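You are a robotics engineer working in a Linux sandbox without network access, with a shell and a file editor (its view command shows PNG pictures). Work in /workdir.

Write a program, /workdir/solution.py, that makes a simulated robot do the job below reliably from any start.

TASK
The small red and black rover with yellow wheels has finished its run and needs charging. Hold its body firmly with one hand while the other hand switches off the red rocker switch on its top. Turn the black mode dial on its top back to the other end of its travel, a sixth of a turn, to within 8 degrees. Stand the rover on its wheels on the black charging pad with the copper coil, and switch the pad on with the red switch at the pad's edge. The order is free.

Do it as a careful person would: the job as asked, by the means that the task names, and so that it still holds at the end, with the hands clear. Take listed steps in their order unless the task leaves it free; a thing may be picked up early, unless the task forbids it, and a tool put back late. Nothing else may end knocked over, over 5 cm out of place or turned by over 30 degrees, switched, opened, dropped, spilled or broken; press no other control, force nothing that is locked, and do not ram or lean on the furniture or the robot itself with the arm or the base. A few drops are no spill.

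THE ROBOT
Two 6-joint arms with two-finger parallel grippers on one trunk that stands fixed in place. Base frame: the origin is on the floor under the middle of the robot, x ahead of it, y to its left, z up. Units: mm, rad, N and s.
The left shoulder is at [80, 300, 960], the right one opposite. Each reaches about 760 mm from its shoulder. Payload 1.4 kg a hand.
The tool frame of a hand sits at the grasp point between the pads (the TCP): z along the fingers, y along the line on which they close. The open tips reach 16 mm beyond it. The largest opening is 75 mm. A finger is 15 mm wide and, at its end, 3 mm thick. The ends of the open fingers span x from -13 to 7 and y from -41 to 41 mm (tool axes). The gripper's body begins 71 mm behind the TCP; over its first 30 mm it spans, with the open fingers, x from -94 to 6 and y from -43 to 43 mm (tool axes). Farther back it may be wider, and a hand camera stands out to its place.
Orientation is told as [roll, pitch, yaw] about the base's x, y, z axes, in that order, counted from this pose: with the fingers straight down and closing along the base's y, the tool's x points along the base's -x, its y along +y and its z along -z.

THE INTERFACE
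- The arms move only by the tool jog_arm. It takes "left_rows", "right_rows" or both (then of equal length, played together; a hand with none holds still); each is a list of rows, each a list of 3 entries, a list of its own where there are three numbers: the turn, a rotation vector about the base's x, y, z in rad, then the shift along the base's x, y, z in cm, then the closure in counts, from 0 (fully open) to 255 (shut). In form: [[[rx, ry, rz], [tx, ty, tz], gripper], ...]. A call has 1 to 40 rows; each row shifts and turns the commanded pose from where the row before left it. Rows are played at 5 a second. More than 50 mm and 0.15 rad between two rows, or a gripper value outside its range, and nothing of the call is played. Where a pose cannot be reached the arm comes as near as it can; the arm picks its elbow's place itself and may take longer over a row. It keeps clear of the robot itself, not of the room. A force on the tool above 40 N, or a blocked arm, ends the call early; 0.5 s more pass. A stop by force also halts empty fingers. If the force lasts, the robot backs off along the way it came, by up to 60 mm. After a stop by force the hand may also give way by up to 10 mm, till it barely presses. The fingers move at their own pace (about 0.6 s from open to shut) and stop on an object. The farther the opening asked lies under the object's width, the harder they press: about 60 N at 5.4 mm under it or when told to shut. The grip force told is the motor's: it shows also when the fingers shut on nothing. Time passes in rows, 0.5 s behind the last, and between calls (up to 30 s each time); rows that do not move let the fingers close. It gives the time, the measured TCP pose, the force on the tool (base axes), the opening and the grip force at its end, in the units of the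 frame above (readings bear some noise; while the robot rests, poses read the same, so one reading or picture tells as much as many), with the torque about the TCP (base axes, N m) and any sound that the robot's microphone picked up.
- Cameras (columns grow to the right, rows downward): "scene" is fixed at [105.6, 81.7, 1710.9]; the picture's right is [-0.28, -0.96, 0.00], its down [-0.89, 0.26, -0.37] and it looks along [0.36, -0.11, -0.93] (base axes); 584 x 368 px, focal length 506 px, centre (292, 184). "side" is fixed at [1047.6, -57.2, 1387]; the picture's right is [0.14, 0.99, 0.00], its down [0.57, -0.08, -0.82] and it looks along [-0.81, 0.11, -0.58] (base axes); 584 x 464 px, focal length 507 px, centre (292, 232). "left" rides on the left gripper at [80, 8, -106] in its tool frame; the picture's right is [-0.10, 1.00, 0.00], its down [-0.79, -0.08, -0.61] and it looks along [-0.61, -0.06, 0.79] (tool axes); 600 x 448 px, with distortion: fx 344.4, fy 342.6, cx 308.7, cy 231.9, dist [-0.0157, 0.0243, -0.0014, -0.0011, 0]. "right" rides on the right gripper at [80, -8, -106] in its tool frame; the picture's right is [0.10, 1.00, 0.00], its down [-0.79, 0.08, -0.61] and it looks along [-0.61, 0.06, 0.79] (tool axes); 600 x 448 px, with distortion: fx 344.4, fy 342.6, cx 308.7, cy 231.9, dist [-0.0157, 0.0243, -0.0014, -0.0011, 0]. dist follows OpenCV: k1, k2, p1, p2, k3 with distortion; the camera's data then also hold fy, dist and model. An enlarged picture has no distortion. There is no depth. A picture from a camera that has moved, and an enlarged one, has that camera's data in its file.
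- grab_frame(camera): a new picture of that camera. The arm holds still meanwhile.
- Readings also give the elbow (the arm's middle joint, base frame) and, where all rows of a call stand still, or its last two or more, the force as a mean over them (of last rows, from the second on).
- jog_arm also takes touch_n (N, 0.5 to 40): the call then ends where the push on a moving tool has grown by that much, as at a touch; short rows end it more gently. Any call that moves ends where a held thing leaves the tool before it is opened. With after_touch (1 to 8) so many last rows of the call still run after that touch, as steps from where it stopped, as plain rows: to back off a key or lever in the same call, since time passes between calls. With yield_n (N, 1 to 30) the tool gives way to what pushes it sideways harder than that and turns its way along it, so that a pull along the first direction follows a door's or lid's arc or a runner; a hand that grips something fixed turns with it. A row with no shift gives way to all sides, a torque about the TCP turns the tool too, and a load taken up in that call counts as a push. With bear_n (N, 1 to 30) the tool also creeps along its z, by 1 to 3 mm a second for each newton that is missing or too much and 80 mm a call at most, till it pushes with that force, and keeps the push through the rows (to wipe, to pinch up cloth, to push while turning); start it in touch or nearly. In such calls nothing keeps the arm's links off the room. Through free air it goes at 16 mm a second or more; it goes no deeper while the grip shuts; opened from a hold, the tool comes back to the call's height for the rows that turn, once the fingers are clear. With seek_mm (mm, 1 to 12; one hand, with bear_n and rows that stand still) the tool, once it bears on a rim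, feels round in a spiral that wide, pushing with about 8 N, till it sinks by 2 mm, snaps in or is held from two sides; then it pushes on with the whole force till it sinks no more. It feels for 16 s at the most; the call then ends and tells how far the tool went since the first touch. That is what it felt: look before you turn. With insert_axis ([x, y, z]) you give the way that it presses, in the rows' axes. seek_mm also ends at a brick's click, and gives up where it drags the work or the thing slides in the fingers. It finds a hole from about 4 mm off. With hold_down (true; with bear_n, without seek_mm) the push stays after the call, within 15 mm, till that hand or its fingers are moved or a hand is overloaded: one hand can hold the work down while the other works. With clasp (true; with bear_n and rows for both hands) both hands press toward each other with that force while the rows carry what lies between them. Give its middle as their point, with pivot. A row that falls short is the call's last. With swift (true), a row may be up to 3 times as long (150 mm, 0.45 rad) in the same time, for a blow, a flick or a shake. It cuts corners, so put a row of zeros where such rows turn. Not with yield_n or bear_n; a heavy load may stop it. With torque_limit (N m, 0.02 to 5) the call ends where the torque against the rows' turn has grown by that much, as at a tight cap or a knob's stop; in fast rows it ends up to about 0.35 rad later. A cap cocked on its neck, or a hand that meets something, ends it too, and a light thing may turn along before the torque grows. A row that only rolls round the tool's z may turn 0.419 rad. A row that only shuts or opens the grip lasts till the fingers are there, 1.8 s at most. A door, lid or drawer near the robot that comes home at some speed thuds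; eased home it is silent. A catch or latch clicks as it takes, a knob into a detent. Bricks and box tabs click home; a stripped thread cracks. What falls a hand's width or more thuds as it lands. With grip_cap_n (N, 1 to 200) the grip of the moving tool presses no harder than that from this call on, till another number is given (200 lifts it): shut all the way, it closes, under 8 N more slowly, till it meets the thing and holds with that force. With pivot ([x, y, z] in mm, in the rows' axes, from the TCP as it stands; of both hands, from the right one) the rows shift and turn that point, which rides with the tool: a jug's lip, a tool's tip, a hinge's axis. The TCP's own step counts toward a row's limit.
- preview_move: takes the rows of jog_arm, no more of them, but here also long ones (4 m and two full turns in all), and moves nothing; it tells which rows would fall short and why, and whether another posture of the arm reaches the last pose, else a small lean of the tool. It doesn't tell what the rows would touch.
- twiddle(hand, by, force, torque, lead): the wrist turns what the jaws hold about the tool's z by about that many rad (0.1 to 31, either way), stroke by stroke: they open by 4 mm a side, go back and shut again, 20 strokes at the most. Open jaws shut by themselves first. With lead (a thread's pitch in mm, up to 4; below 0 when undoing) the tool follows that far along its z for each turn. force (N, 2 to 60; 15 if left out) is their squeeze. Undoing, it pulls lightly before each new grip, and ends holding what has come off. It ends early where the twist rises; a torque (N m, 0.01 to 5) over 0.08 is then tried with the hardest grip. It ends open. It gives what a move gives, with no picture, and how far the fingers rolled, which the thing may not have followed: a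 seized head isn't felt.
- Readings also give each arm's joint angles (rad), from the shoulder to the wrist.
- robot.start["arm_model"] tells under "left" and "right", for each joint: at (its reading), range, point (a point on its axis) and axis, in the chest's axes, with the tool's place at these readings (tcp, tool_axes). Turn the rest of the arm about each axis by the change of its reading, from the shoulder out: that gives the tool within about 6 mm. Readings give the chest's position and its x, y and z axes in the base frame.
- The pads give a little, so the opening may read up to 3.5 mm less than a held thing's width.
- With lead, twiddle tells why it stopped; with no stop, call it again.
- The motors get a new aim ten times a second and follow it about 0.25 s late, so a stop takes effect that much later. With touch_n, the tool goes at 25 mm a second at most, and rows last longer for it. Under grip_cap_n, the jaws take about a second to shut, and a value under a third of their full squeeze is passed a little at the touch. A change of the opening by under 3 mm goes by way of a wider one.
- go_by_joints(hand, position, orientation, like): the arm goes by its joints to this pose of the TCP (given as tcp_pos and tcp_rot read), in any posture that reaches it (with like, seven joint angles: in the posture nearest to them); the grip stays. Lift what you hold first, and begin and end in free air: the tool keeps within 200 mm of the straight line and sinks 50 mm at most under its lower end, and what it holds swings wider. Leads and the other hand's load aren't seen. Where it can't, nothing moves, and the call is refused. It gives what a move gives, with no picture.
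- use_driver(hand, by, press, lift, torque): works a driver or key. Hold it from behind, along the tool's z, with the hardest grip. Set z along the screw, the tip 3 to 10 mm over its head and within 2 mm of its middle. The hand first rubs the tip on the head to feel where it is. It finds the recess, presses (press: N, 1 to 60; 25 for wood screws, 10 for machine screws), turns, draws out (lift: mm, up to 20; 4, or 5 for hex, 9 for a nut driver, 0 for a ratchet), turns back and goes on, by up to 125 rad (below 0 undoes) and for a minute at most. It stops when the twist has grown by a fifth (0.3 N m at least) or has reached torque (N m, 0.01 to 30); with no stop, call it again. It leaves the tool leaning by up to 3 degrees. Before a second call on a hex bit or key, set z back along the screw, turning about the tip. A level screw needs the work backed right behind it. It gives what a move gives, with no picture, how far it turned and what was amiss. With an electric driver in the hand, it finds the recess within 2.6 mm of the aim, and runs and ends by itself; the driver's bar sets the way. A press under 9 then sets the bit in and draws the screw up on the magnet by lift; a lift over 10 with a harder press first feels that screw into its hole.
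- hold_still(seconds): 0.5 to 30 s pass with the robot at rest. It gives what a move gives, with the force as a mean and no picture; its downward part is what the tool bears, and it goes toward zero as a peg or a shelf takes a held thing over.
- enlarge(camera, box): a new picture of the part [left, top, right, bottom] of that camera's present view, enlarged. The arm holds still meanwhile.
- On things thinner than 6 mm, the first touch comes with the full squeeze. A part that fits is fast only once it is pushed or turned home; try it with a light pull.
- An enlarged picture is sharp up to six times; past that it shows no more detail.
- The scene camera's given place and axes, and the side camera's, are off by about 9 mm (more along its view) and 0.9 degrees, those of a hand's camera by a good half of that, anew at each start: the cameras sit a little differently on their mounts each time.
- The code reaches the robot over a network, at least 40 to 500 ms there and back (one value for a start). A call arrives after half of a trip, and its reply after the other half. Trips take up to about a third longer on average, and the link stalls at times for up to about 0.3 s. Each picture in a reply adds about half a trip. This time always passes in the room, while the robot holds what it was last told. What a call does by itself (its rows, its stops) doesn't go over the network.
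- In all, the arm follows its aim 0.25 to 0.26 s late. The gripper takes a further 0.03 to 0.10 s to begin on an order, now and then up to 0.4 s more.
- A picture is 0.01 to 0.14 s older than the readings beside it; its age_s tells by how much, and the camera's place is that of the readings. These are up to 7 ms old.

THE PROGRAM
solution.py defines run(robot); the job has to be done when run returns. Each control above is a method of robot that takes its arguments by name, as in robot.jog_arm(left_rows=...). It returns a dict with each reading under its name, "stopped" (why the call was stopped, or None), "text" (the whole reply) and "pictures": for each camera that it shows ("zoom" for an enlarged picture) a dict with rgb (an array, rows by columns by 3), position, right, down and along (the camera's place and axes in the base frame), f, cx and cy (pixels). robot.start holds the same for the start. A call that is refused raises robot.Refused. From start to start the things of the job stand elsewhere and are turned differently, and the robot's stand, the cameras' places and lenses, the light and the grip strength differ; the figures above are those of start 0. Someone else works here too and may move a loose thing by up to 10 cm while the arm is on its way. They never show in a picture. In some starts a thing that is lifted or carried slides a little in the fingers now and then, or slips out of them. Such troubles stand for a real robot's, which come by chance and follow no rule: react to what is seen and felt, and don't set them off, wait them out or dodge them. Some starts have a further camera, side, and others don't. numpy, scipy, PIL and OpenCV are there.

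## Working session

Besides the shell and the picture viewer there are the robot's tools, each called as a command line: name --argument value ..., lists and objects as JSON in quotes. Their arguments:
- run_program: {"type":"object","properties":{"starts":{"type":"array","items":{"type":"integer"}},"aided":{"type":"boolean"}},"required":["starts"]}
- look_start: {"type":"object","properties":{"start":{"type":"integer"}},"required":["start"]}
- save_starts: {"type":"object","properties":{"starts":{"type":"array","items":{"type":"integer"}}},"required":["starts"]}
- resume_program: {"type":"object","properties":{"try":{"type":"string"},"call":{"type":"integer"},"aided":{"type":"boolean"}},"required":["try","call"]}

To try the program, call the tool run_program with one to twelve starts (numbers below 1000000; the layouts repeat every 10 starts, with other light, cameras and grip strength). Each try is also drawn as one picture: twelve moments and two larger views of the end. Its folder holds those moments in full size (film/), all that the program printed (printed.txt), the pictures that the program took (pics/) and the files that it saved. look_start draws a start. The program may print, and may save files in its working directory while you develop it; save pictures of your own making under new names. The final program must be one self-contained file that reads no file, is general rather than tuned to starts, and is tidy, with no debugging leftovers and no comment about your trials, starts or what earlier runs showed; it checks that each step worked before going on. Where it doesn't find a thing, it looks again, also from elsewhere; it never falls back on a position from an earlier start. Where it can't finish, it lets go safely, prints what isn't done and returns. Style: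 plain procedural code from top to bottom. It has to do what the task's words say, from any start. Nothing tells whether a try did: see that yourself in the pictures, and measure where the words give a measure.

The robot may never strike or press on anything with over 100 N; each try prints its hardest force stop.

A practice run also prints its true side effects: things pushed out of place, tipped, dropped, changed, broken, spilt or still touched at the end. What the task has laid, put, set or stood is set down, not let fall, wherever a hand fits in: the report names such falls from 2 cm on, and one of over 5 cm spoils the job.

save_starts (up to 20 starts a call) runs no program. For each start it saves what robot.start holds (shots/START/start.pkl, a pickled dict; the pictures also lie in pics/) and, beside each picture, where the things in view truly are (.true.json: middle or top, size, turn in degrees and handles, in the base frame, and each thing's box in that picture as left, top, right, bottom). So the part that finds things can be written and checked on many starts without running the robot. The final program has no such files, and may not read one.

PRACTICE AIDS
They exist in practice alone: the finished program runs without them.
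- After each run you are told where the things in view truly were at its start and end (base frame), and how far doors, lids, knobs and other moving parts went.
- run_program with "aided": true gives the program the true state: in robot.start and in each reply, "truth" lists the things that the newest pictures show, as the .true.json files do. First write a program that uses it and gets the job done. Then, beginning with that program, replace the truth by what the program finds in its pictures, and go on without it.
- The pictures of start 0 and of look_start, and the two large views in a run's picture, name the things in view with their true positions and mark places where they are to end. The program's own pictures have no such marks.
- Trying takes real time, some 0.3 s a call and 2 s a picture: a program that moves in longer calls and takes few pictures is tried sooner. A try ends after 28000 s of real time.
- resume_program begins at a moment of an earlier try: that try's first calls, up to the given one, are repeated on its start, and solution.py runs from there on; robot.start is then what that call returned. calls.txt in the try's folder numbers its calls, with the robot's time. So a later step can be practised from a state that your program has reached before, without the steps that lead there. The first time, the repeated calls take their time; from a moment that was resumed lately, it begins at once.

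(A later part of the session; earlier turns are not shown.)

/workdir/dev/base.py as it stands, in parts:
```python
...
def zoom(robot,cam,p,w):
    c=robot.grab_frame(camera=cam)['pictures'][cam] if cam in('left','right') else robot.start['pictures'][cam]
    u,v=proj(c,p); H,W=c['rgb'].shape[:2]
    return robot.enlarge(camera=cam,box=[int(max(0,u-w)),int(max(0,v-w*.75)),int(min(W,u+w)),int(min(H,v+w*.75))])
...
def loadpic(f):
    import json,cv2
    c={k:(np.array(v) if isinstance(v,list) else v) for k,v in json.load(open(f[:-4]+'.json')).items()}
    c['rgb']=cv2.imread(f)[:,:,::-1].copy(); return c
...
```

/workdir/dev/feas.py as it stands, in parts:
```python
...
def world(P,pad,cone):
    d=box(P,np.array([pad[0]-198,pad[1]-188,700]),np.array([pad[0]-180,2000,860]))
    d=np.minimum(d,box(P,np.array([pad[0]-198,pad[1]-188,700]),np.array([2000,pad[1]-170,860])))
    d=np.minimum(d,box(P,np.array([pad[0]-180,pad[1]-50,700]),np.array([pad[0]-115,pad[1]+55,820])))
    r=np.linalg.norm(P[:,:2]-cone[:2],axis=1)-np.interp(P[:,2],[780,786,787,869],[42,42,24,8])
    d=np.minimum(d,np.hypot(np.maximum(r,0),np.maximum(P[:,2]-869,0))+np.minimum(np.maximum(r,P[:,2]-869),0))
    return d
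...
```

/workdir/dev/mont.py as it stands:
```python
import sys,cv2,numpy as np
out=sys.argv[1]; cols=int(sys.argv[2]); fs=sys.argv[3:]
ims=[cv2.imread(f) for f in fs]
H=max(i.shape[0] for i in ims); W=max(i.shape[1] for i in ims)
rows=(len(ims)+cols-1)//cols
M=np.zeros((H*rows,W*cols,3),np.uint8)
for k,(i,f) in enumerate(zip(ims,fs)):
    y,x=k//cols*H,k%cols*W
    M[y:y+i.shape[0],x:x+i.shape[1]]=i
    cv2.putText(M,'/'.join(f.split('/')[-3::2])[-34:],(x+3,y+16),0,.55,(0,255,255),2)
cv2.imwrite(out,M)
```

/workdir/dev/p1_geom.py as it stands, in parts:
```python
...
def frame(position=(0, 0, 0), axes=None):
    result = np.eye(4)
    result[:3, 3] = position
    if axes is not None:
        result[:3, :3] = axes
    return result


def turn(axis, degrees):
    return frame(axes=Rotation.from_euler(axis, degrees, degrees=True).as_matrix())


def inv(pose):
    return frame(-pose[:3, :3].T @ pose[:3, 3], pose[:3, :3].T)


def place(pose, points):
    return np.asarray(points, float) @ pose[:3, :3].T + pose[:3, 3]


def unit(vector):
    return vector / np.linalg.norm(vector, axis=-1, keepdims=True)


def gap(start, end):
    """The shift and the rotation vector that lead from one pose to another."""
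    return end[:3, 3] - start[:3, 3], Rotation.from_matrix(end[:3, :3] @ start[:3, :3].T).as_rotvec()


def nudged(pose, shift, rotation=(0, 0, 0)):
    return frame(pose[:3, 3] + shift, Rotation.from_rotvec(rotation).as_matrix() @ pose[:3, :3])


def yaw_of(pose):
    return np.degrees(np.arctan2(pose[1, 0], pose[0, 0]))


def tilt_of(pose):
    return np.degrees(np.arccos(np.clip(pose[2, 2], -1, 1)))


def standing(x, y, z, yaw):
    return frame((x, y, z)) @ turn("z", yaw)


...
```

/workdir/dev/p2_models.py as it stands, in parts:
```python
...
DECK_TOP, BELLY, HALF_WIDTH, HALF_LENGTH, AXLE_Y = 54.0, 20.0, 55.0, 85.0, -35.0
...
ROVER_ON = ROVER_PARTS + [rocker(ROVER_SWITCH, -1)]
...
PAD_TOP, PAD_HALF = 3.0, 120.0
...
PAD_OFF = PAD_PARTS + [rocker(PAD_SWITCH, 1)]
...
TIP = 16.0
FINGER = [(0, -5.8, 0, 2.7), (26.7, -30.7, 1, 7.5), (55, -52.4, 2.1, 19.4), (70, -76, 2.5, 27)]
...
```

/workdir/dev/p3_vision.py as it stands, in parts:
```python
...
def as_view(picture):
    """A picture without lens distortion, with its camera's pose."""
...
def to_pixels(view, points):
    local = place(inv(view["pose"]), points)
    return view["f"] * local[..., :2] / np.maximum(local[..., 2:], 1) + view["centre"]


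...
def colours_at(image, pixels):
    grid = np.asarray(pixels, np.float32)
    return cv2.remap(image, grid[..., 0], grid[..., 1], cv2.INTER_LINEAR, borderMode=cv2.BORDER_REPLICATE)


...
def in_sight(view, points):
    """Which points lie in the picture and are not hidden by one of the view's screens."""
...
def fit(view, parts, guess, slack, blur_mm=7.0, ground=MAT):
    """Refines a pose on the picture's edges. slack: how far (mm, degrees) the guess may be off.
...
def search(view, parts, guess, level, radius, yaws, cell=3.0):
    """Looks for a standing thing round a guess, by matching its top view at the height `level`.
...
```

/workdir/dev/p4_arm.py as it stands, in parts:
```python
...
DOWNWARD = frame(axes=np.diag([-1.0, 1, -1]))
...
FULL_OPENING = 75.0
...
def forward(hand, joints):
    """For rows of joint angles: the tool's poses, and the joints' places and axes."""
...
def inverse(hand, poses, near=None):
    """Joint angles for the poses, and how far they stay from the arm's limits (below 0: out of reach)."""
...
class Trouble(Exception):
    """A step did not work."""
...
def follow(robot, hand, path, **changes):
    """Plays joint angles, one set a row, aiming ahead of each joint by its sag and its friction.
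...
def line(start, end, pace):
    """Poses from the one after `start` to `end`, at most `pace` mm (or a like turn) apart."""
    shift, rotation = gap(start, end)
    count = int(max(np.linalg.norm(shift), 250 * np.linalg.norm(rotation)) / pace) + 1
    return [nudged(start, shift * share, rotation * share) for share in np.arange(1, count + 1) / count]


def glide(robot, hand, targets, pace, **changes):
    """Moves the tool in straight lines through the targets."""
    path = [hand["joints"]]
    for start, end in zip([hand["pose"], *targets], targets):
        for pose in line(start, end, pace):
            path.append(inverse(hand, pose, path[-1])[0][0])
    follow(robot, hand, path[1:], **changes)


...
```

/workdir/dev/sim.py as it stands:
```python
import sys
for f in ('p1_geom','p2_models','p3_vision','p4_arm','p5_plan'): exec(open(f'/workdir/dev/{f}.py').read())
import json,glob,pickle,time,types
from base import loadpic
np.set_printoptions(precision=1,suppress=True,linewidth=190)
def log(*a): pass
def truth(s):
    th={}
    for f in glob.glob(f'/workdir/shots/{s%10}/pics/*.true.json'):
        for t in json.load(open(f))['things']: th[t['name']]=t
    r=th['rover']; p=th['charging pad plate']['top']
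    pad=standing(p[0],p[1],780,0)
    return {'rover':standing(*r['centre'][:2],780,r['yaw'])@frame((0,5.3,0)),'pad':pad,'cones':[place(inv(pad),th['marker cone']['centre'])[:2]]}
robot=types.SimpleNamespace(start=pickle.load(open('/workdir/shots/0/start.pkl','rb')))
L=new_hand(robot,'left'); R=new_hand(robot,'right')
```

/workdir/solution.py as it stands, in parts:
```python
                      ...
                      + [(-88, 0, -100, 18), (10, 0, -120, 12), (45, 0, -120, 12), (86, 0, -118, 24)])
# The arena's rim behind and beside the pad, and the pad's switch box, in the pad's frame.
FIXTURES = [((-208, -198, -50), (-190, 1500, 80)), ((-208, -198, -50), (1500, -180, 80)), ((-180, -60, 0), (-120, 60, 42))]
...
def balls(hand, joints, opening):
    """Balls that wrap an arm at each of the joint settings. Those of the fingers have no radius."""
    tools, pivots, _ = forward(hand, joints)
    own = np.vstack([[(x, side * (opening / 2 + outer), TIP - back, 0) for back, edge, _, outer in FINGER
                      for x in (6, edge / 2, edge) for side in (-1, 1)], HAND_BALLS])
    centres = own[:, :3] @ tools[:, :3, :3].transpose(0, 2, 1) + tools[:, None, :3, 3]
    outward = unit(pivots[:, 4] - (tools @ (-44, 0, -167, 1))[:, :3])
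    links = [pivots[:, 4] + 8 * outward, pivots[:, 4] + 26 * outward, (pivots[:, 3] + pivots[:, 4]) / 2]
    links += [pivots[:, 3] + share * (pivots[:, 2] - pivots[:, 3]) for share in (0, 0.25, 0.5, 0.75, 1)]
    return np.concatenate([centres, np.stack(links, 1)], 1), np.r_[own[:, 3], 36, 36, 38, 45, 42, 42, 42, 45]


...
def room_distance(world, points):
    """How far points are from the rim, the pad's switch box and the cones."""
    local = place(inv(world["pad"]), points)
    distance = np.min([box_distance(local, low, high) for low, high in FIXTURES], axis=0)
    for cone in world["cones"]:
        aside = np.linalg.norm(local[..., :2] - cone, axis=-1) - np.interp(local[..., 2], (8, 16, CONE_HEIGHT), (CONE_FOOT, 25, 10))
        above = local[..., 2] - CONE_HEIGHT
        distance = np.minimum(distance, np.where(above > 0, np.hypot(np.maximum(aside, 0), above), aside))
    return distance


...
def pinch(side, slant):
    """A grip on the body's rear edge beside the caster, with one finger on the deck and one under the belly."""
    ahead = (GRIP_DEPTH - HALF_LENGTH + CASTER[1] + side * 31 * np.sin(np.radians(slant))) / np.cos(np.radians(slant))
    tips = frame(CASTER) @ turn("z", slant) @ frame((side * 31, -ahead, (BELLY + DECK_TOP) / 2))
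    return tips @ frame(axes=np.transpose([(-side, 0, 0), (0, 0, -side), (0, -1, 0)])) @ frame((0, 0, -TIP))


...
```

run_program --starts '[1,8]' --aided true

```text
start 1: the program ran to its end; ended at 130 s after 98 calls; force stops 0; side effects: none; picture: runs/013_start1/film.png
truly, at the start (base frame, mm): rover middle [535.0, 281.0, 807.0], turned 8.0 degrees; rover power switch middle [507.0, 242.0, 836.0], turned to 12.0 degrees (shut -12.0, open 12.0); rover mode dial middle [529.0, 326.0, 844.0], turned to 60.0 degrees (shut 0.0, open 60.0); charging pad plate top [530.0, -100.0, 783.0], turned 0.0 degrees; charging pad power switch middle [380.0, -81.0, 812.0], turned to -12.0 degrees (shut -12.0, open 12.0); rover right wheel middle [472.0, 242.0, 812.0], turned to 0.0 degrees (shut 0.0, open 360.0); rover go button middle [566.0, 240.0, 838.0], slid to -0.0 (shut 0.0, open 3.0); rover left wheel middle [606.0, 260.0, 812.0], turned to 0.0 degrees (shut 0.0, open 360.0); marker cone middle [510.0, 516.0, 824.0], turned 51.0 degrees
truly, at the end (base frame, mm): rover middle [535.0, 281.0, 807.0], turned 8.0 degrees; rover power switch middle [507.0, 242.0, 836.0], turned to 12.0 degrees (shut -12.0, open 12.0); rover mode dial middle [529.0, 326.0, 844.0], turned to 60.0 degrees (shut 0.0, open 60.0); charging pad plate top [530.0, -100.0, 783.0], turned 0.0 degrees; charging pad power switch middle [380.0, -81.0, 812.0], turned to -12.0 degrees (shut -12.0, open 12.0); rover go button middle [566.0, 240.0, 838.0], slid to -0.0 (shut 0.0, open 3.0); rover left wheel middle [606.0, 260.0, 812.0], turned to 0.0 degrees (shut 0.0, open 360.0); rover right wheel middle [472.0, 242.0, 812.0], turned to 0.0 degrees (shut 0.0,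 open 360.0); marker cone middle [510.0, 516.0, 824.0], turned 51.0 degrees
truly, parts that move: rover power switch turns from -12 (shut) to 12 (open) degrees: 12 at the start, 12 to 12 on the way, 12 at the end; rover mode dial turns from 0 (shut) to 60 (open) degrees: 60 at the start, 60 to 60 on the way, 60 at the end; charging pad power switch turns from -12 (shut) to 12 (open) degrees: -12 at the start, -12 to -12 on the way, -12 at the end; rover right wheel turns from 0 (shut) to 360 (open) degrees: 0 at the start, 0 to 0 on the way, 0 at the end; rover go button slides from 0 (shut) to 3 (open) mm: -0 at the start, -0 to -0 on the way, -0 at the end; rover left wheel turns from 0 (shut) to 360 (open) degrees: 0 at the start, 0 to 0 on the way, 0 at the end
 [1.2 1.  1.5 0.5 0.3 1.5 0.9 0.5 0.7 0.8 0.4 1.2] [4.1 3.6 2.5 3.7]
 [1.9 0.7 1.5 0.7 0.3 1.3 1.1 0.4 1.3 1.3 0.4 1.7] [3.7 4.  2.8 3.4]

start 8: the program ran to its end; ended at 140 s after 98 calls; force stops 0; side effects: none; picture: runs/013_start8/film.png
truly, at the start (base frame, mm): rover middle [538.0, 49.0, 807.0], turned -2.0 degrees; rover power switch middle [504.0, 16.0, 836.0], turned to 12.0 degrees (shut -12.0, open 12.0); rover mode dial middle [539.0, 95.0, 844.0], turned to 60.0 degrees (shut 0.0, open 60.0); charging pad plate top [580.0, -150.0, 783.0], turned 0.0 degrees; charging pad power switch middle [430.0, -131.0, 812.0], turned to -12.0 degrees (shut -12.0, open 12.0); marker cone middle [486.0, 400.0, 824.0], turned 51.0 degrees; rover right wheel middle [469.0, 22.0, 812.0], turned to 0.0 degrees (shut 0.0, open 360.0); rover go button middle [562.0, 4.0, 838.0], slid to -0.0 (shut 0.0, open 3.0); rover left wheel middle [605.0, 18.0, 812.0], turned to 0.0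 degrees (shut 0.0, open 360.0)
truly, at the end (base frame, mm): rover middle [538.0, 49.0, 807.0], turned -2.0 degrees; rover power switch middle [504.0, 16.0, 836.0], turned to 12.0 degrees (shut -12.0, open 12.0); rover mode dial middle [539.0, 95.0, 844.0], turned to 60.0 degrees (shut 0.0, open 60.0); charging pad plate top [580.0, -150.0, 783.0], turned 0.0 degrees; charging pad power switch middle [430.0, -131.0, 812.0], turned to -12.0 degrees (shut -12.0, open 12.0); rover go button middle [562.0, 4.0, 838.0], slid to -0.0 (shut 0.0, open 3.0); rover left wheel middle [605.0, 18.0, 812.0], turned to 0.0 degrees (shut 0.0, open 360.0); rover right wheel middle [469.0, 22.0, 812.0], turned to 0.0 degrees (shut 0.0, open 360.0); marker cone middle [486.0, 400.0, 824.0], turned 51.0 degrees
truly, parts that move: rover power switch turns from -12 (shut) to 12 (open) degrees: 12 at the start, 12 to 12 on the way, 12 at the end; rover mode dial turns from 0 (shut) to 60 (open) degrees: 60 at the start, 60 to 60 on the way, 60 at the end; charging pad power switch turns from -12 (shut) to 12 (open) degrees: -12 at the start, -12 to -12 on the way, -12 at the end; rover right wheel turns from 0 (shut) to 360 (open) degrees: 0 at the start, 0 to 0 on the way, 0 at the end; rover go button slides from 0 (shut) to 3 (open) mm: -0 at the start, -0 to -0 on the way, -0 at the end; rover left wheel turns from 0 (shut) to 360 (open) degrees: 0 at the start, 0 to 0 on the way, 0 at the end
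 [1.4 1.3 2.2 1.  0.7 1.7 0.7 0.6 1.6 0.6 0.4 1. ] [4.7 3.4 3.3 2.4]
 [1.7 1.1 2.  1.1 0.6 0.7 1.3 0.6 0.8 1.  0.6 1.4] [4.2 2.1 2.7 3. ]
```

```bash
cd /workdir/dev; cat >> p3_vision.py <<'E'
def find_cones(view, pad):
    """The places of the orange cones in the arena, in the pad's frame."""
    cell = 3.0
    grid = np.stack(np.meshgrid(np.arange(-185, 450, cell), np.arange(-175, 900, cell), 14.0), -1)[:, :, 0]
    points = place(pad, grid)
    red, green, blue = np.moveaxis(colours_at(view["image"], to_pixels(view, points)) + 12, -1, 0)
    orange = (red > 1.55 * green) & (green > 1.4 * blue) & in_sight(view, points.reshape(-1, 3)).reshape(red.shape)
    orange &= np.abs(grid[..., :2]).max(-1) > PAD_HALF
    blobs = cv2.morphologyEx(orange.astype(np.uint8), cv2.MORPH_OPEN, np.ones((3, 3), np.uint8))
    _, _, sizes, centres = cv2.connectedComponentsWithStats(cv2.dilate(blobs, np.ones((5, 5), np.uint8)))
    return [grid[0, 0, :2] + centre * cell for size, centre in zip(sizes[1:, 4], centres[1:]) if size * cell ** 2 > 1200]


E
cat > t18.py <<'E'
from sim import *
ims=[]
for s in list(range(10))+[11,23]:
    w=truth(s)
    v=as_view(loadpic(sorted(glob.glob(f'../runs/006_start{s}/pics/*_scene.png'))[-1]))
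    b=search(v,PAD_OFF,standing(550,50,780,0),3,400,range(-16,17,8),4.)
    z=as_view(loadpic(sorted(glob.glob(f'../runs/006_start{s}/pics/*zoom.png'))[1]))
    P,sh=fit(z,PAD_OFF,b[0][1],(20,2))
    a=search(v,ROVER_ON,standing(550,50,780,0),55,400,range(0,360,8))
    z=as_view(loadpic(sorted(glob.glob(f'../runs/006_start{s}/pics/*zoom.png'))[0]))
    Q,sh=fit(z,ROVER_ON,a[0][1],(20,2))
    d,r=gap(inv(w['pad'])@w['rover'],inv(P)@Q)
    print(s,[c-w['cones'][0] for c in find_cones(v,P)],'rel rover',d,np.degrees(r),'z',P[2,3].round(),Q[2,3].round(),'tilt',tilt_of(P).round(1))
    ims.append(v['image'][:,:,::-1].astype(np.uint8))
cv2.imwrite('m.png',np.vstack([np.hstack(ims[k:k+3]) for k in(0,3,6)]))
E
python3 t18.py
```

```text
0 [array([-2.4, -0.8])] rel rover [-0.1  0.3 -1.1] [0.3 0.5 0.3] z 776.0 775.0 tilt 0.1
1 [array([ 1.3, -1.4])] rel rover [-0.  -0.1  1.2] [-0.7 -0.1 -0.5] z 769.0 774.0 tilt 0.8
2 [array([-0.9, -3.2])] rel rover [ 0.1  0.5 -2.7] [-0.4  0.3  0.5] z 763.0 757.0 tilt 0.7
3 [array([-1.1, -0.6])] rel rover [-0.8  1.2  2.8] [-0.4  0.4 -0.2] z 795.0 799.0 tilt 0.7
4 [array([ 0.6, -4.6])] rel rover [-0.3 -0.8  1.8] [-0.8  0.4 -0.3] z 779.0 781.0 tilt 0.1
5 [array([ 2.9, -4.4])] rel rover [ 1.1 -0.3  0.4] [-0.7 -0.6 -0.1] z 789.0 790.0 tilt 0.2
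6 [array([-5.6, -1.1])] rel rover [ 1.  -0.3 -3.8] [-0.6  0.3 -0.6] z 792.0 789.0 tilt 0.2
7 [array([-0.4, -1.7])] rel rover [-1.1  0.2  3.2] [-0.7  0.   0.2] z 756.0 758.0 tilt 0.5
8 [array([-1.8, -2.4])] rel rover [-0.6  0.7 -0.5] [-0.5  0.3  0.4] z 763.0 762.0 tilt 0.7
9 [] rel rover [ 0.1 -0.4  0.3] [-1.   0.6 -0.5] z 784.0 789.0 tilt 1.2
11 [array([-2.6, -0.8])] rel rover [-1.   0.8  3.5] [-0.2  0.4 -0.5] z 775.0 778.0 tilt 0.1
23 [array([ 3.5, -6.1])] rel rover [-1.  -0.1  1.4] [-1.2  0.9 -0.1] z 765.0 771.0 tilt 1.0
```

View /workdir/dev/m.png

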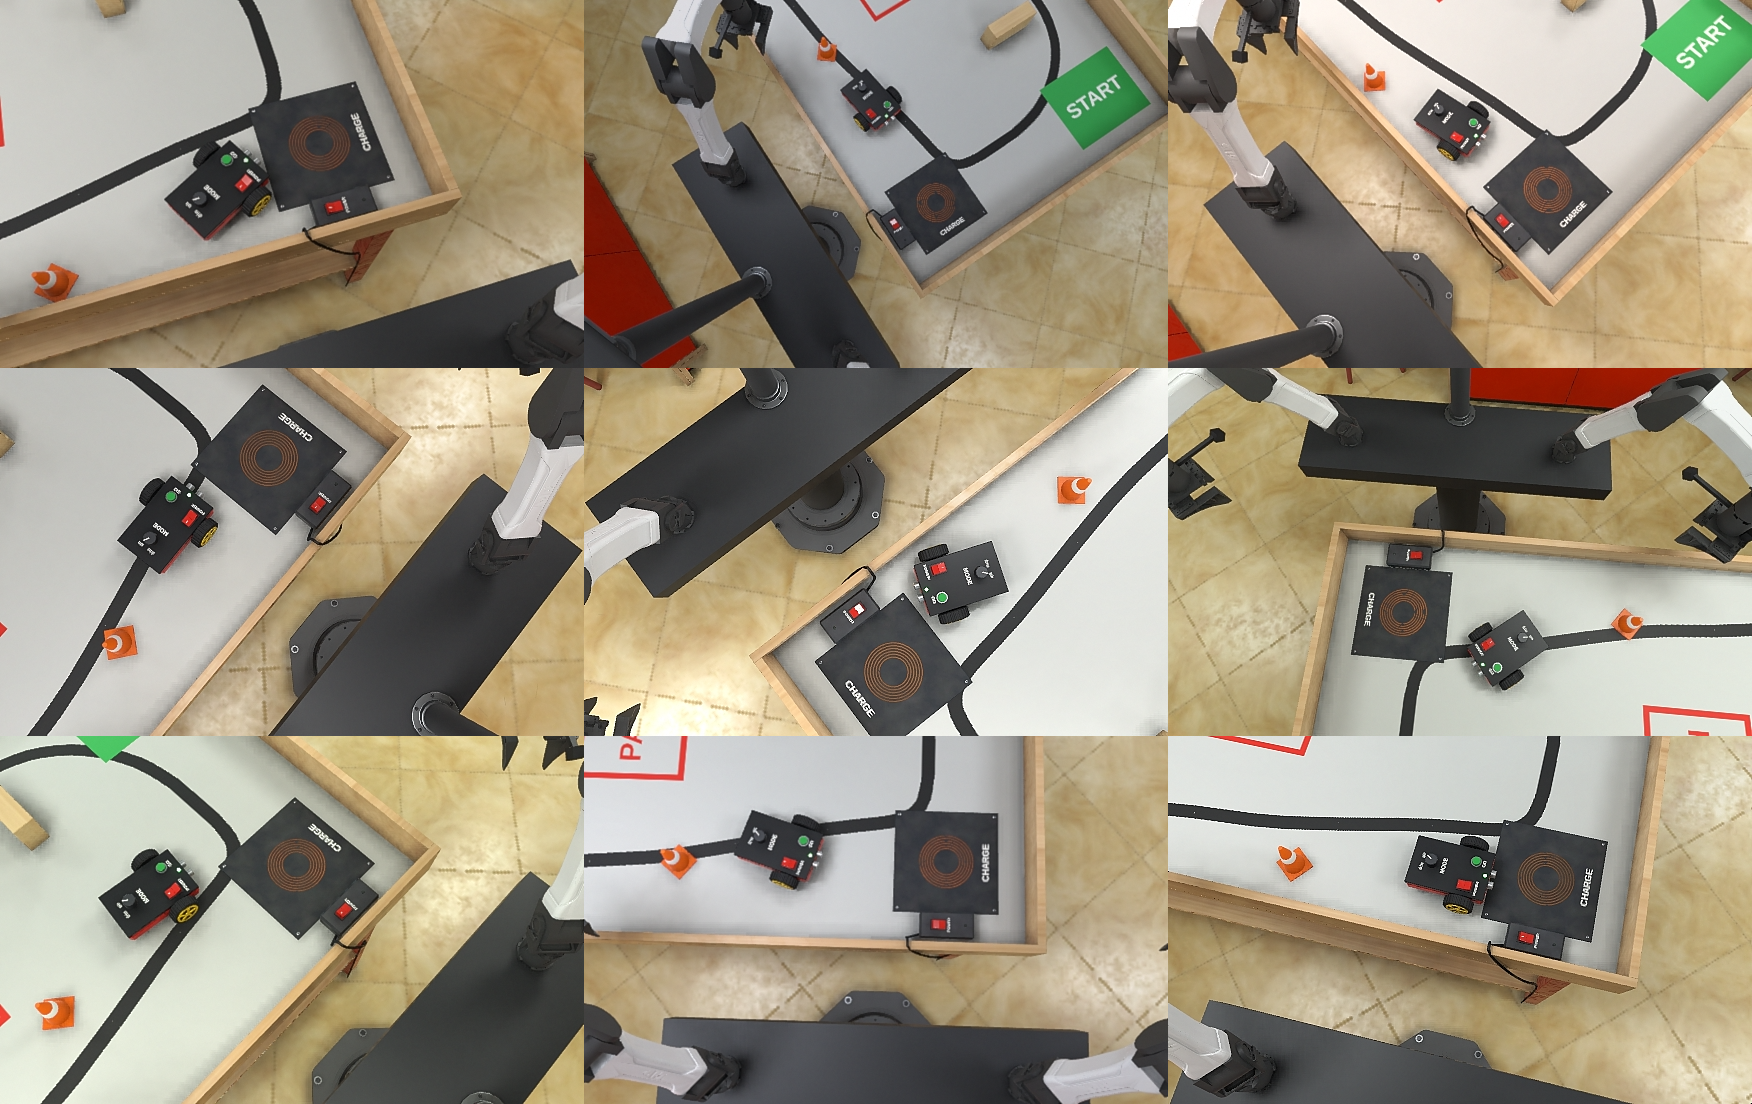

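```bash
cd /workdir/dev; cat > t19.py <<'E'
from sim import *
for s in range(60):
    d=pickle.load(open(f'../shots/{s}/start.pkl','rb')); w=truth(s); out=[]
    for cam in('scene','left','side'):
        v=as_view(d['pictures'][cam]); c=place(w['pad'],(*w['cones'][0],20))
        f=find_cones(v,w['pad'])
        out.append(f"{cam} {'in ' if in_sight(v,c[None])[0] else 'OUT'} {[(x-w['cones'][0]).round().astype(int).tolist() for x in f]}")
    if s<20 or 'OUT' in out[0] or any('], [' in o for o in out): print(s,out)
E
python3 t19.py; python3 mont.py m.png 2 $(ls ../runs/006_start9/pics/*_scene.png | tail -1) ../shots/9/pics/*left.png
```

```text
0 ['scene in  []', 'left in  [[0, -4]]', 'side in  [[-3, -21]]']
1 ['scene in  []', 'left OUT [[-2, -23]]', 'side in  [[7, 4], [-51, 103]]']
2 ['scene in  []', 'left in  [[-9, -4], [35, 41]]', 'side OUT []']
3 ['scene in  [[24, -8]]', 'left in  [[-14, 2], [79, -13]]', 'side in  [[24, -8], [-24, 40]]']
4 ['scene in  [[9, -23]]', 'left in  [[-40, -6]]', 'side in  [[12, -5], [-45, 31]]']
5 ['scene in  [[-13, -5]]', 'left in  [[7, -3]]', 'side in  [[5, -24], [-45, 33]]']
6 ['scene in  [[-6, 9]]', 'left in  [[-10, -36]]', 'side OUT []']
7 ['scene in  []', 'left in  [[-24, -24], [53, 30]]', 'side in  [[24, -6], [-38, 26]]']
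8 ['scene in  []', 'left in  [[-16, -2]]', 'side in  [[-3, 10]]']
9 ['scene OUT []', 'left in  [[18, 6]]', 'side in  [[20, 0], [-44, -2]]']
10 ['scene OUT []', 'left in  [[0, -2]]', 'side in  [[2, -9]]']
11 ['scene in  [[0, 3]]', 'left in  [[-25, 20]]', 'side OUT []']
12 ['scene in  []', 'left in  [[-5, -2], [41, 47]]', 'side in  [[4, -2]]']
13 ['scene in  [[-2, -9]]', 'left in  [[-14, 0], [73, -14]]', 'side OUT []']
14 ['scene in  []', 'left in  [[-20, -1]]', 'side OUT []']
15 ['scene in  [[2, 13]]', 'left in  [[2, -7]]', 'side in  [[17, -15], [-48, 18]]']
16 ['scene in  [[8, -36]]', 'left in  [[2, -7]]', 'side in  [[3, -10]]']
17 ['scene in  [[-38, -14]]', 'left in  [[-13, -15], [65, 45]]', 'side in  [[-2, -6]]']
18 ['scene in  []', 'left in  [[-26, -7]]', 'side in  [[-6, 1], [-67, 64]]']
19 ['scene in  []', 'left in  [[3, 7]]', 'side in  [[6, -11], [-61, -7]]']
20 ['scene OUT []', 'left in  [[-9, -13]]', 'side in  [[14, -20]]']
21 ['scene in  [[3, -26]]', 'left in  [[84, 1], [-12, 24]]', 'side in  [[2, -20], [-38, 73]]']
22 ['scene OUT []', 'left in  [[-12, -3]]', 'side in  [[0, -7]]']
23 ['scene in  [[-1, 10]]', 'left in  [[-14, 4], [81, -8]]', 'side OUT []']
24 ['scene OUT []', 'left in  [[-31, 4]]', 'side in  [[17, -16], [-12, 42]]']
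27 ['scene in  []', 'left in  [[-16, -27], [62, 30]]', 'side in  [[18, -12], [-42, 56]]']
31 ['scene OUT [[8, -33]]', 'left in  [[131, -14], [4, 17]]', 'side in  []']
32 ['scene in  [[-3, 19], [37, 46]]', 'left in  [[-2, -4], [43, 43]]', 'side in  [[-6, -24], [-41, 84]]']
33 ['scene in  [[-2, -20]]', 'left in  [[-19, -2], [67, -16]]', 'side in  [[-4, -1]]']
35 ['scene in  []', 'left in  [[-5, -10], [66, 40]]', 'side OUT [[-2, -16]]']
36 ['scene in  [[-17, 3]]', 'left in  [[0, -24]]', 'side in  [[17, -21], [-51, 12]]']
38 ['scene OUT []', 'left in  [[-32, 1]]', 'side OUT []']
39 ['scene in  []', 'left in  [[15, 4]]', 'side in  [[12, -20], [-23, 53]]']
42 ['scene in  []', 'left in  [[-6, -8], [41, 41]]', 'side in  [[2, -12]]']
43 ['scene in  [[-3, -21]]', 'left in  [[-14, -3], [73, -18]]', 'side OUT []']
44 ['scene in  []', 'left in  [[-34, -10]]', 'side in  [[3, -11], [-33, 73]]']
45 ['scene in  [[8, 34]]', 'left in  [[10, -2], [86, 49]]', 'side in  [[8, -31], [-22, 57]]']
47 ['scene in  [[6, 20]]', 'left in  [[-23, -19], [41, 31]]', 'side in  [[-12, -12]]']
48 ['scene in  [[13, 7]]', 'left in  [[-21, -12]]', 'side in  [[12, 8], [-28, 52]]']
49 ['scene in  []', 'left in  [[-2, -2], [62, 42]]', 'side in  [[9, -7]]']
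51 ['scene in  [[-1, -26]]', 'left in  [[88, -2], [-18, 23]]', 'side in  [[23, -24], [-21, 26]]']
52 ['scene in  [[-34, 7]]', 'left in  [[-9, -8], [31, 37]]', 'side in  [[4, -6]]']
53 ['scene in  []', 'left in  [[-26, -4], [59, -19]]', 'side in  [[-4, 27]]']
54 ['scene OUT []', 'left in  [[-39, 1]]', 'side in  [[0, 0], [-61, 23]]']
55 ['scene OUT []', 'left in  [[5, -4]]', 'side in  [[-8, 6], [-45, 64]]']
57 ['scene in  []', 'left in  [[-18, -14], [58, 44]]', 'side in  [[10, -18], [-14, 55]]']
59 ['scene in  []', 'left in  [[9, 7]]', 'side in  [[22, -7], [-36, 57]]']
```

View /workdir/dev/m.png

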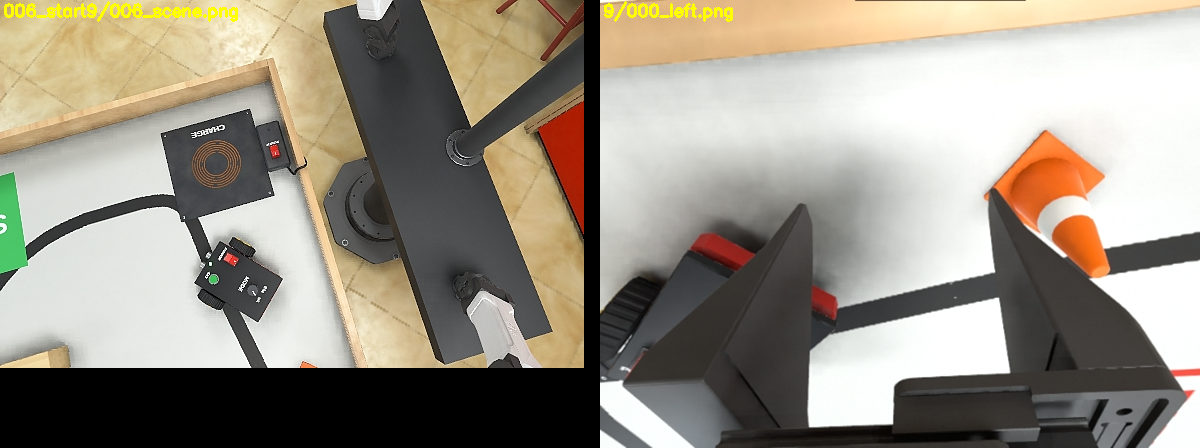

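```bash
cd /workdir/dev; cat > p5_plan.py <<'E'
# ---------------------------------------------------------------- keeping clear

# Balls (x, y, z, radius) in the tool frame that wrap the gripper's body, its motor and its camera.
HAND_BALLS = np.array([(x, y, -80, 12) for x in (-86, -44, -2) for y in (-32, 0, 32)]
                      + [(-44, 0, z, 32) for z in (-110, -135, -160, -180)]
                      + [(-88, 0, -100, 18), (10, 0, -120, 12), (45, 0, -120, 12), (86, 0, -118, 24)])
# The arena's rim behind and beside the pad, and the pad's switch box, in the pad's frame.
FIXTURES = [((-208, -198, -50), (-190, 1500, 80)), ((-208, -198, -50), (1500, -180, 80)), ((-180, -60, 0), (-120, 60, 42))]
ROVER_BOXES = [((-55, -96, 0), (55, 85, 54)), ((-80, -67, 0), (80, -3, 66)), ((-13, 27, 0), (13, 53, 74))]
ROVER_RIM = np.array([(side * x, y, 20) for side in (-1, 1) for x, y in ((20, -96), (55, -85), (80, -67), (80, -3), (55, 40), (55, 85))])
CONE_HEIGHT, CONE_FOOT = 89.0, 43.0


def balls(hand, joints, opening):
    """Balls that wrap an arm at each of the joint settings. Those of the fingers have no radius."""
    tools, pivots, _ = forward(hand, joints)
    own = np.vstack([[(x, side * (opening / 2 + outer), TIP - back, 0) for back, edge, _, outer in FINGER
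                      for x in (6, edge / 2, edge) for side in (-1, 1)], HAND_BALLS])
    centres = own[:, :3] @ tools[:, :3, :3].transpose(0, 2, 1) + tools[:, None, :3, 3]
    outward = unit(pivots[:, 4] - (tools @ (-44, 0, -167, 1))[:, :3])
    links = [pivots[:, 4] + 8 * outward, pivots[:, 4] + 26 * outward, (pivots[:, 3] + pivots[:, 4]) / 2]
    links += [pivots[:, 3] + share * (pivots[:, 2] - pivots[:, 3]) for share in (0, 0.25, 0.5, 0.75, 1)]
    return np.concatenate([centres, np.stack(links, 1)], 1), np.r_[own[:, 3], 36, 36, 38, 45, 42, 42, 42, 45]


def box_distance(points, boxes):
    beyond = np.array([np.maximum(np.subtract(low, points), np.subtract(points, high)) for low, high in boxes])
    return (np.linalg.norm(np.maximum(beyond, 0), axis=-1) + np.minimum(beyond.max(-1), 0)).min(0)


def room_distance(world, points):
    """How far points are from the rim, the pad's switch box and the cones."""
    local = place(inv(world["pad"]), points)
    distance = box_distance(local, FIXTURES)
    for cone in world["cones"]:
        width = np.interp(local[..., 2], (8, 16, CONE_HEIGHT), (CONE_FOOT, 25, 10))
        aside, above = np.linalg.norm(local[..., :2] - cone, axis=-1) - width, local[..., 2] - CONE_HEIGHT
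        distance = np.minimum(distance, np.where(above > 0, np.hypot(np.maximum(aside, 0), above), aside))
    return distance


def rover_distance(rover, points):
    """How far points are from the rover and from the ground it stands on."""
    return np.minimum(box_distance(place(inv(rover), points), ROVER_BOXES), points[..., 2] - rover[2, 3])


def rate(hand, world, courses, opening, rovers=None):
    """Scores equally long lists of tool poses by their least clearance (mm) and their room in the joints.

    With `rovers`, the rover's pose at each step, all but the fingers must keep off the rover too."""
    joints, room = inverse(hand, np.array(courses))
    centres, radii = balls(hand, joints, opening)
    scores = np.minimum((room_distance(world, centres) - radii).min(1), 250 * room - 10).reshape(len(courses), -1)
    for step, rover in enumerate([] if rovers is None else rovers):
        distances = rover_distance(rover, centres.reshape(*scores.shape, -1, 3)[:, step]) - radii
        scores[:, step] = np.minimum(scores[:, step], distances[:, radii > 0].min(1) + 12)
    jumps = np.abs(np.diff(joints.reshape(*scores.shape, 6), axis=1)).max((1, 2), initial=0)
    return np.where(jumps < 1.2, scores.min(1), -100)


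def travel(robot, hand, world, target, **changes):
    """Takes the tool to a pose in free air, raising the arm as far as it takes to pass over things."""
    goal, room = inverse(hand, target)
    if room[0] < 0:
        raise Trouble(f"the {hand['side']} arm cannot reach where it is needed")
    best = None
    for lifts in sorted(itertools.product((0, 0.1, 0.2, 0.35), repeat=2), key=sum):
        stops = np.array([hand["joints"], hand["joints"], goal[0], goal[0]])
        stops[1:3, 1] -= lifts
        path = np.vstack([np.linspace(start, end, int(np.abs((end - start) * JOINT_WEIGHTS).max() / 0.05) + 2)[1:]
                          for start, end in zip(stops, stops[1:])])
        centres, radii = balls(hand, np.vstack([stops[:1], path]), FULL_OPENING)
        distances = (np.minimum(room_distance(world, centres), rover_distance(world["rover"], centres)) - radii).min(1)
        steps = np.arange(len(distances))
        wanted = np.minimum(60, np.minimum(distances[0] + 4 * steps, distances[-1] + 4 * steps[::-1]) - 4)
        margin = (distances - wanted).min()
        if best is None or margin > best[0]:
            best = margin, path
        if margin >= 0:
            break
    log("  travel", hand["side"], lifts, round(best[0]), len(best[1]), goal[0].round(2).tolist())  # DEBUG
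    follow(robot, hand, best[1], **changes)


JOINT_WEIGHTS = np.array([1, 1, 0.7, 0.5, 0.5, 0.4])

# ---------------------------------------------------------------- ways to take hold of the rover

CASTER = np.array([0.0, 63, 0])
GRIP_DEPTH, ENTRY_PITCH, HELD_PITCH, CARRY_HEIGHT = 32.0, 20.0, 11.0, 16.0
TIPPED = frame((0, AXLE_Y, 32)) @ turn("x", HELD_PITCH) @ frame((0, -AXLE_Y, -32))


def pinch(slant):
    """A grip on the body's rear edge beside the caster, with one finger on the deck and one under the belly."""
    ahead = (GRIP_DEPTH - HALF_LENGTH + CASTER[1] + 31 * np.sin(np.radians(slant))) / np.cos(np.radians(slant))
    tips = frame(CASTER) @ turn("z", slant) @ frame((31, -ahead, (BELLY + DECK_TOP) / 2))
    return tips @ turn("x", 90) @ turn("z", 180) @ frame((0, 0, -TIP))


PINCHES = [pinch(slant) for slant in (0, 15, 30)]


def way_in(grip):
    """The hand's poses in the rover's frame: on the lookout, behind the edge, round it, and holding it.

    The open hand points down to lay its lower finger along the table. Closing raises the rover's rear."""
    heading = grip[:3, 2]
    inside = nudged(grip @ frame((0, 0, TIP)) @ turn("x", -ENTRY_PITCH) @ frame((0, 0, -TIP)), (0, 0, 3))
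    return [nudged(inside, (0, 0, 75) - 55 * heading), nudged(inside, -58 * heading), inside, TIPPED @ grip]


def carry_path(start, end, pace):
    return line(nudged(start, (0, 0, CARRY_HEIGHT)), nudged(end, (0, 0, CARRY_HEIGHT)), pace)


def berths(hand, world):
    """For each grip: its score on the pad, and the rover's best pose there."""
    poses = [world["pad"] @ standing(0, 0, PAD_TOP, yaw) for yaw in range(-180, 180, 4)]
    scores = [rate(hand, world, [pose @ way_in(grip) for pose in poses], FULL_OPENING) for grip in PINCHES]
    return [(score.max(), poses[score.argmax()]) for score in scores]


def rate_pinches(hand, world, rovers, ends):
    """For each pose of the rover and each grip: how well it can be picked up and put on the pad."""
    scores = rate(hand, world, [rover @ way_in(grip) for rover in rovers for grip in PINCHES], FULL_OPENING)
    return np.minimum(scores.reshape(len(rovers), -1), [score for score, _ in ends])


# ---------------------------------------------------------------- ways to nudge the rover and to press keys


def rolled(rover, angle, distance):
    """The rover after a turn about the middle of its axle and a run ahead, both in the level."""
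    pivot = place(rover, (0, AXLE_Y, 32))
    turned = frame(pivot) @ turn("z", angle) @ frame(-pivot) @ rover
    return nudged(turned, -distance * unit(turned[:3, 1] * (1, 1, 0)))


def from_above(hand, tip, yaw):
    """The pose that puts the shut fingertips at `tip`, leaning outward as far as the reach needs."""
    outward = (tip - hand["pivots"][0]) * (1, 1, 0)
    lean = np.radians(np.clip(0.21 * (np.linalg.norm(outward) - 430), 0, 50))
    return nudged(standing(*tip, yaw) @ DOWNWARD, (0, 0, 0), np.cross(unit(outward), (0, 0, 1)) * lean) @ frame((0, 0, -TIP))


FINGER_EDGES = np.array([(x, side * (2.7 + 0.2 * back), TIP - back)
                         for back in range(0, 40, 2) for x in (6, -6 - 0.93 * back) for side in (-1, 1)])


def pushed_face(angle):
    """Where to push the rover, and the face's normal: beside its rear for a turn, else from behind."""
    if angle == 0:
        return np.array([0, HALF_LENGTH, 36]), np.array([0.0, 1, 0])
    return np.array([np.sign(angle) * HALF_WIDTH, 60, 36]), np.array([np.sign(angle), 0, 0])


def pusher(hand, rover, face, spin, away=0.0):
    """The pose in which the shut fingers lie against a face of the rover, or `away` from it."""
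    spot, normal = face
    pose = from_above(hand, place(rover, spot), yaw_of(rover) + spin)
    edges = place(inv(rover) @ pose, FINGER_EDGES)
    overlap = ((spot - edges[edges[:, 2] < DECK_TOP]) @ normal).max()
    return nudged(pose, rover[:3, :3] @ normal * (overlap + away))


def rate_push(hand, world, rover, angle, distance):
    """The score of a push, and the best turn of the hand for it."""
    rovers = [rolled(rover, angle * share, distance * share) for share in np.linspace(0, 1, 5)]
    face, spins = pushed_face(angle), (0, -90, 90, 180)
    courses = [[nudged(pusher(hand, rover, face, spin, 16), (0, 0, 70)), pusher(hand, rover, face, spin, 16)]
               + [pusher(hand, pose, face, spin) for pose in rovers] for spin in spins]
    scores = np.minimum(rate(hand, world, courses, 0, [rover, rover] + rovers), (40, 38, 36, 34))
    sweep = [room_distance(world, place(pose, ROVER_RIM)).min() for pose in rovers]
    return min(scores.max(), min(sweep[1:]) + max(10, 30 - sweep[0])), spins[scores.argmax()]


def plan_nudge(hand, world, ends):
    """The first push (angle, distance, spin) of the simplest way to bring the rover to where it can be gripped."""
    plans = [[push for push in ((first, 0), (0, distance), (last, 0)) if any(push)]
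             for first in range(-120, 121, 10) for distance in range(0, 321, 40)
             for last in ((-45, -30, -15, 0, 15, 30, 45) if distance else (0,))]
    plans = [plan for plan in plans if plan]
    stages = [list(itertools.accumulate(plan, lambda pose, push: rolled(pose, *push), initial=world["rover"])) for plan in plans]
    values = np.minimum(rate_pinches(hand, world, [poses[-1] for poses in stages], ends).max(1), 55)
    efforts = np.array([sum(9 + 0.08 * abs(angle) + 0.03 * distance for angle, distance in plan) for plan in plans])
    best = None
    for index in np.argsort(efforts - values)[:150]:
        if values[index] < 28 or best is not None and values[index] - efforts[index] <= best[0]:
            continue
        ratings = [rate_push(hand, world, pose, *push) for pose, push in zip(stages[index], plans[index])]
        worst = min(score for score, _ in ratings)
        value = values[index] - efforts[index] - 2 * max(0, 28 - worst)
        if worst > 12 and (best is None or value > best[0]):
            best = value, (*plans[index][0], ratings[0][1])
            log("  plan", plans[index], round(values[index]), [(round(a), b) for a, b in ratings], brief(stages[index][-1]))  # DEBUG
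    if best is None:
        raise Trouble("there is no room to get at the rover")
    return best[1]


E
cat > t20.py <<'E'
from sim import *
def log(*a): print(*a)
def brief(p): return f'{p[:2,3]} {yaw_of(p):.0f}'
for s in range(10):
    w=truth(s); t=time.time(); ends=berths(L,w)
    print(s,brief(w['rover']),'ends',[(round(a),round(yaw_of(b))) for a,b in ends],'direct',rate_pinches(L,w,[w['rover']],ends)[0])
    try: plan_nudge(L,w,ends)
    except Trouble as e: print(e)
    print('   ',round(time.time()-t,1))
E
sed -i 's/def glide/def glide/' p4_arm.py; python3 t20.py
```

```text
0 [473.4 120.6] 30 ends [(63, 12), (71, 0), (79, -16)] direct [ -24.7  -25.7 -260. ]Traceback (most recent call last):
  File "/workdir/dev/t20.py", line 7, in <module>
    try: plan_nudge(L,w,ends)
         ~~~~~~~~~~^^^^^^^^^^
  File "<string>", line 196, in plan_nudge
NameError: name 'brief' is not defined
```

```bash
cd /workdir/dev; sed -i "s/^def log(\*a): pass/def log(*a): print(*a)\ndef brief(p): return f'{p[:2,3]} {yaw_of(p):.0f}'/" sim.py; python3 t20.py
```

```text
0 [473.4 120.6] 30 ends [(63, 12), (71, 0), (79, -16)] direct [ -24.7  -25.7 -260. ]
  plan [(0, 240)] 55 [(40, 0)] [593.4 -87.3] 30
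    2.2
1 [534.3 286.2] 8 ends [(63, 12), (71, 0), (79, -16)] direct [-260.  -260.   -26.4]
  plan [(0, 240)] 55 [(40, 0)] [567.7  48.6] 8
    2.2
2 [513.9 195.2] 12 ends [(63, 12), (62, 0), (59, -8)] direct [-260.   -18.2  -24. ]
  plan [(0, 280)] 55 [(32, -90)] [572.1 -78.7] 12
    1.9
3 [587.8  49.3] 2 ends [(73, 8), (71, 0), (65, -12)] direct [-260.     0.8  -23.8]
  plan [(0, 160)] 55 [(40, 0)] [ 593.4 -110.6] 2
    2.2
4 [508.8  79. ] -20 ends [(52, 12), (54, 4), (52, -4)] direct [-260.  -260.    -5.9]
  plan [(40, 0), (0, 160), (-30, 0)] 50 [(24, -90), (19, 0), (21, -90)] [557.6 -69.8] -10
    5.2
5 [599.7 175.2] 38 ends [(63, 12), (71, 0), (79, -16)] direct [ 9.5 26.5 -0.4]
  plan [(0, 80)] 55 [(40, 0)] [649.  112.1] 38
    2.1
6 [686.6 116.3] -6 ends [(71, 8), (83, -4), (77, -16)] direct [-260. -260. -260.]
there is no room to get at the rover
    6.7
7 [543.6 226. ] -18 ends [(71, 8), (83, -4), (77, -16)] direct [-260. -260. -260.]
  plan [(30, 0), (0, 160)] 54 [(34, 90), (40, 0)] [558.8  70.5] 12
    1.8
8 [538.2  54.3] -2 ends [(52, 12), (54, 4), (52, -4)] direct [-260.     9.9    5.9]
  plan [(10, 0), (0, 200)] 52 [(36, -90), (24, -90)] [ 559.9 -144.1] 8
  plan [(40, 0), (0, 240)] 52 [(36, -90), (39, 0)] [ 663.2 -142.2] 38
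    2.0
9 [541.3 145.8] 44 ends [(71, 8), (83, -4), (77, -16)] direct [ -18.2  -18.7 -260. ]
  plan [(0, 160)] 55 [(40, 0)] [652.5  30.7] 44
    1.7
```

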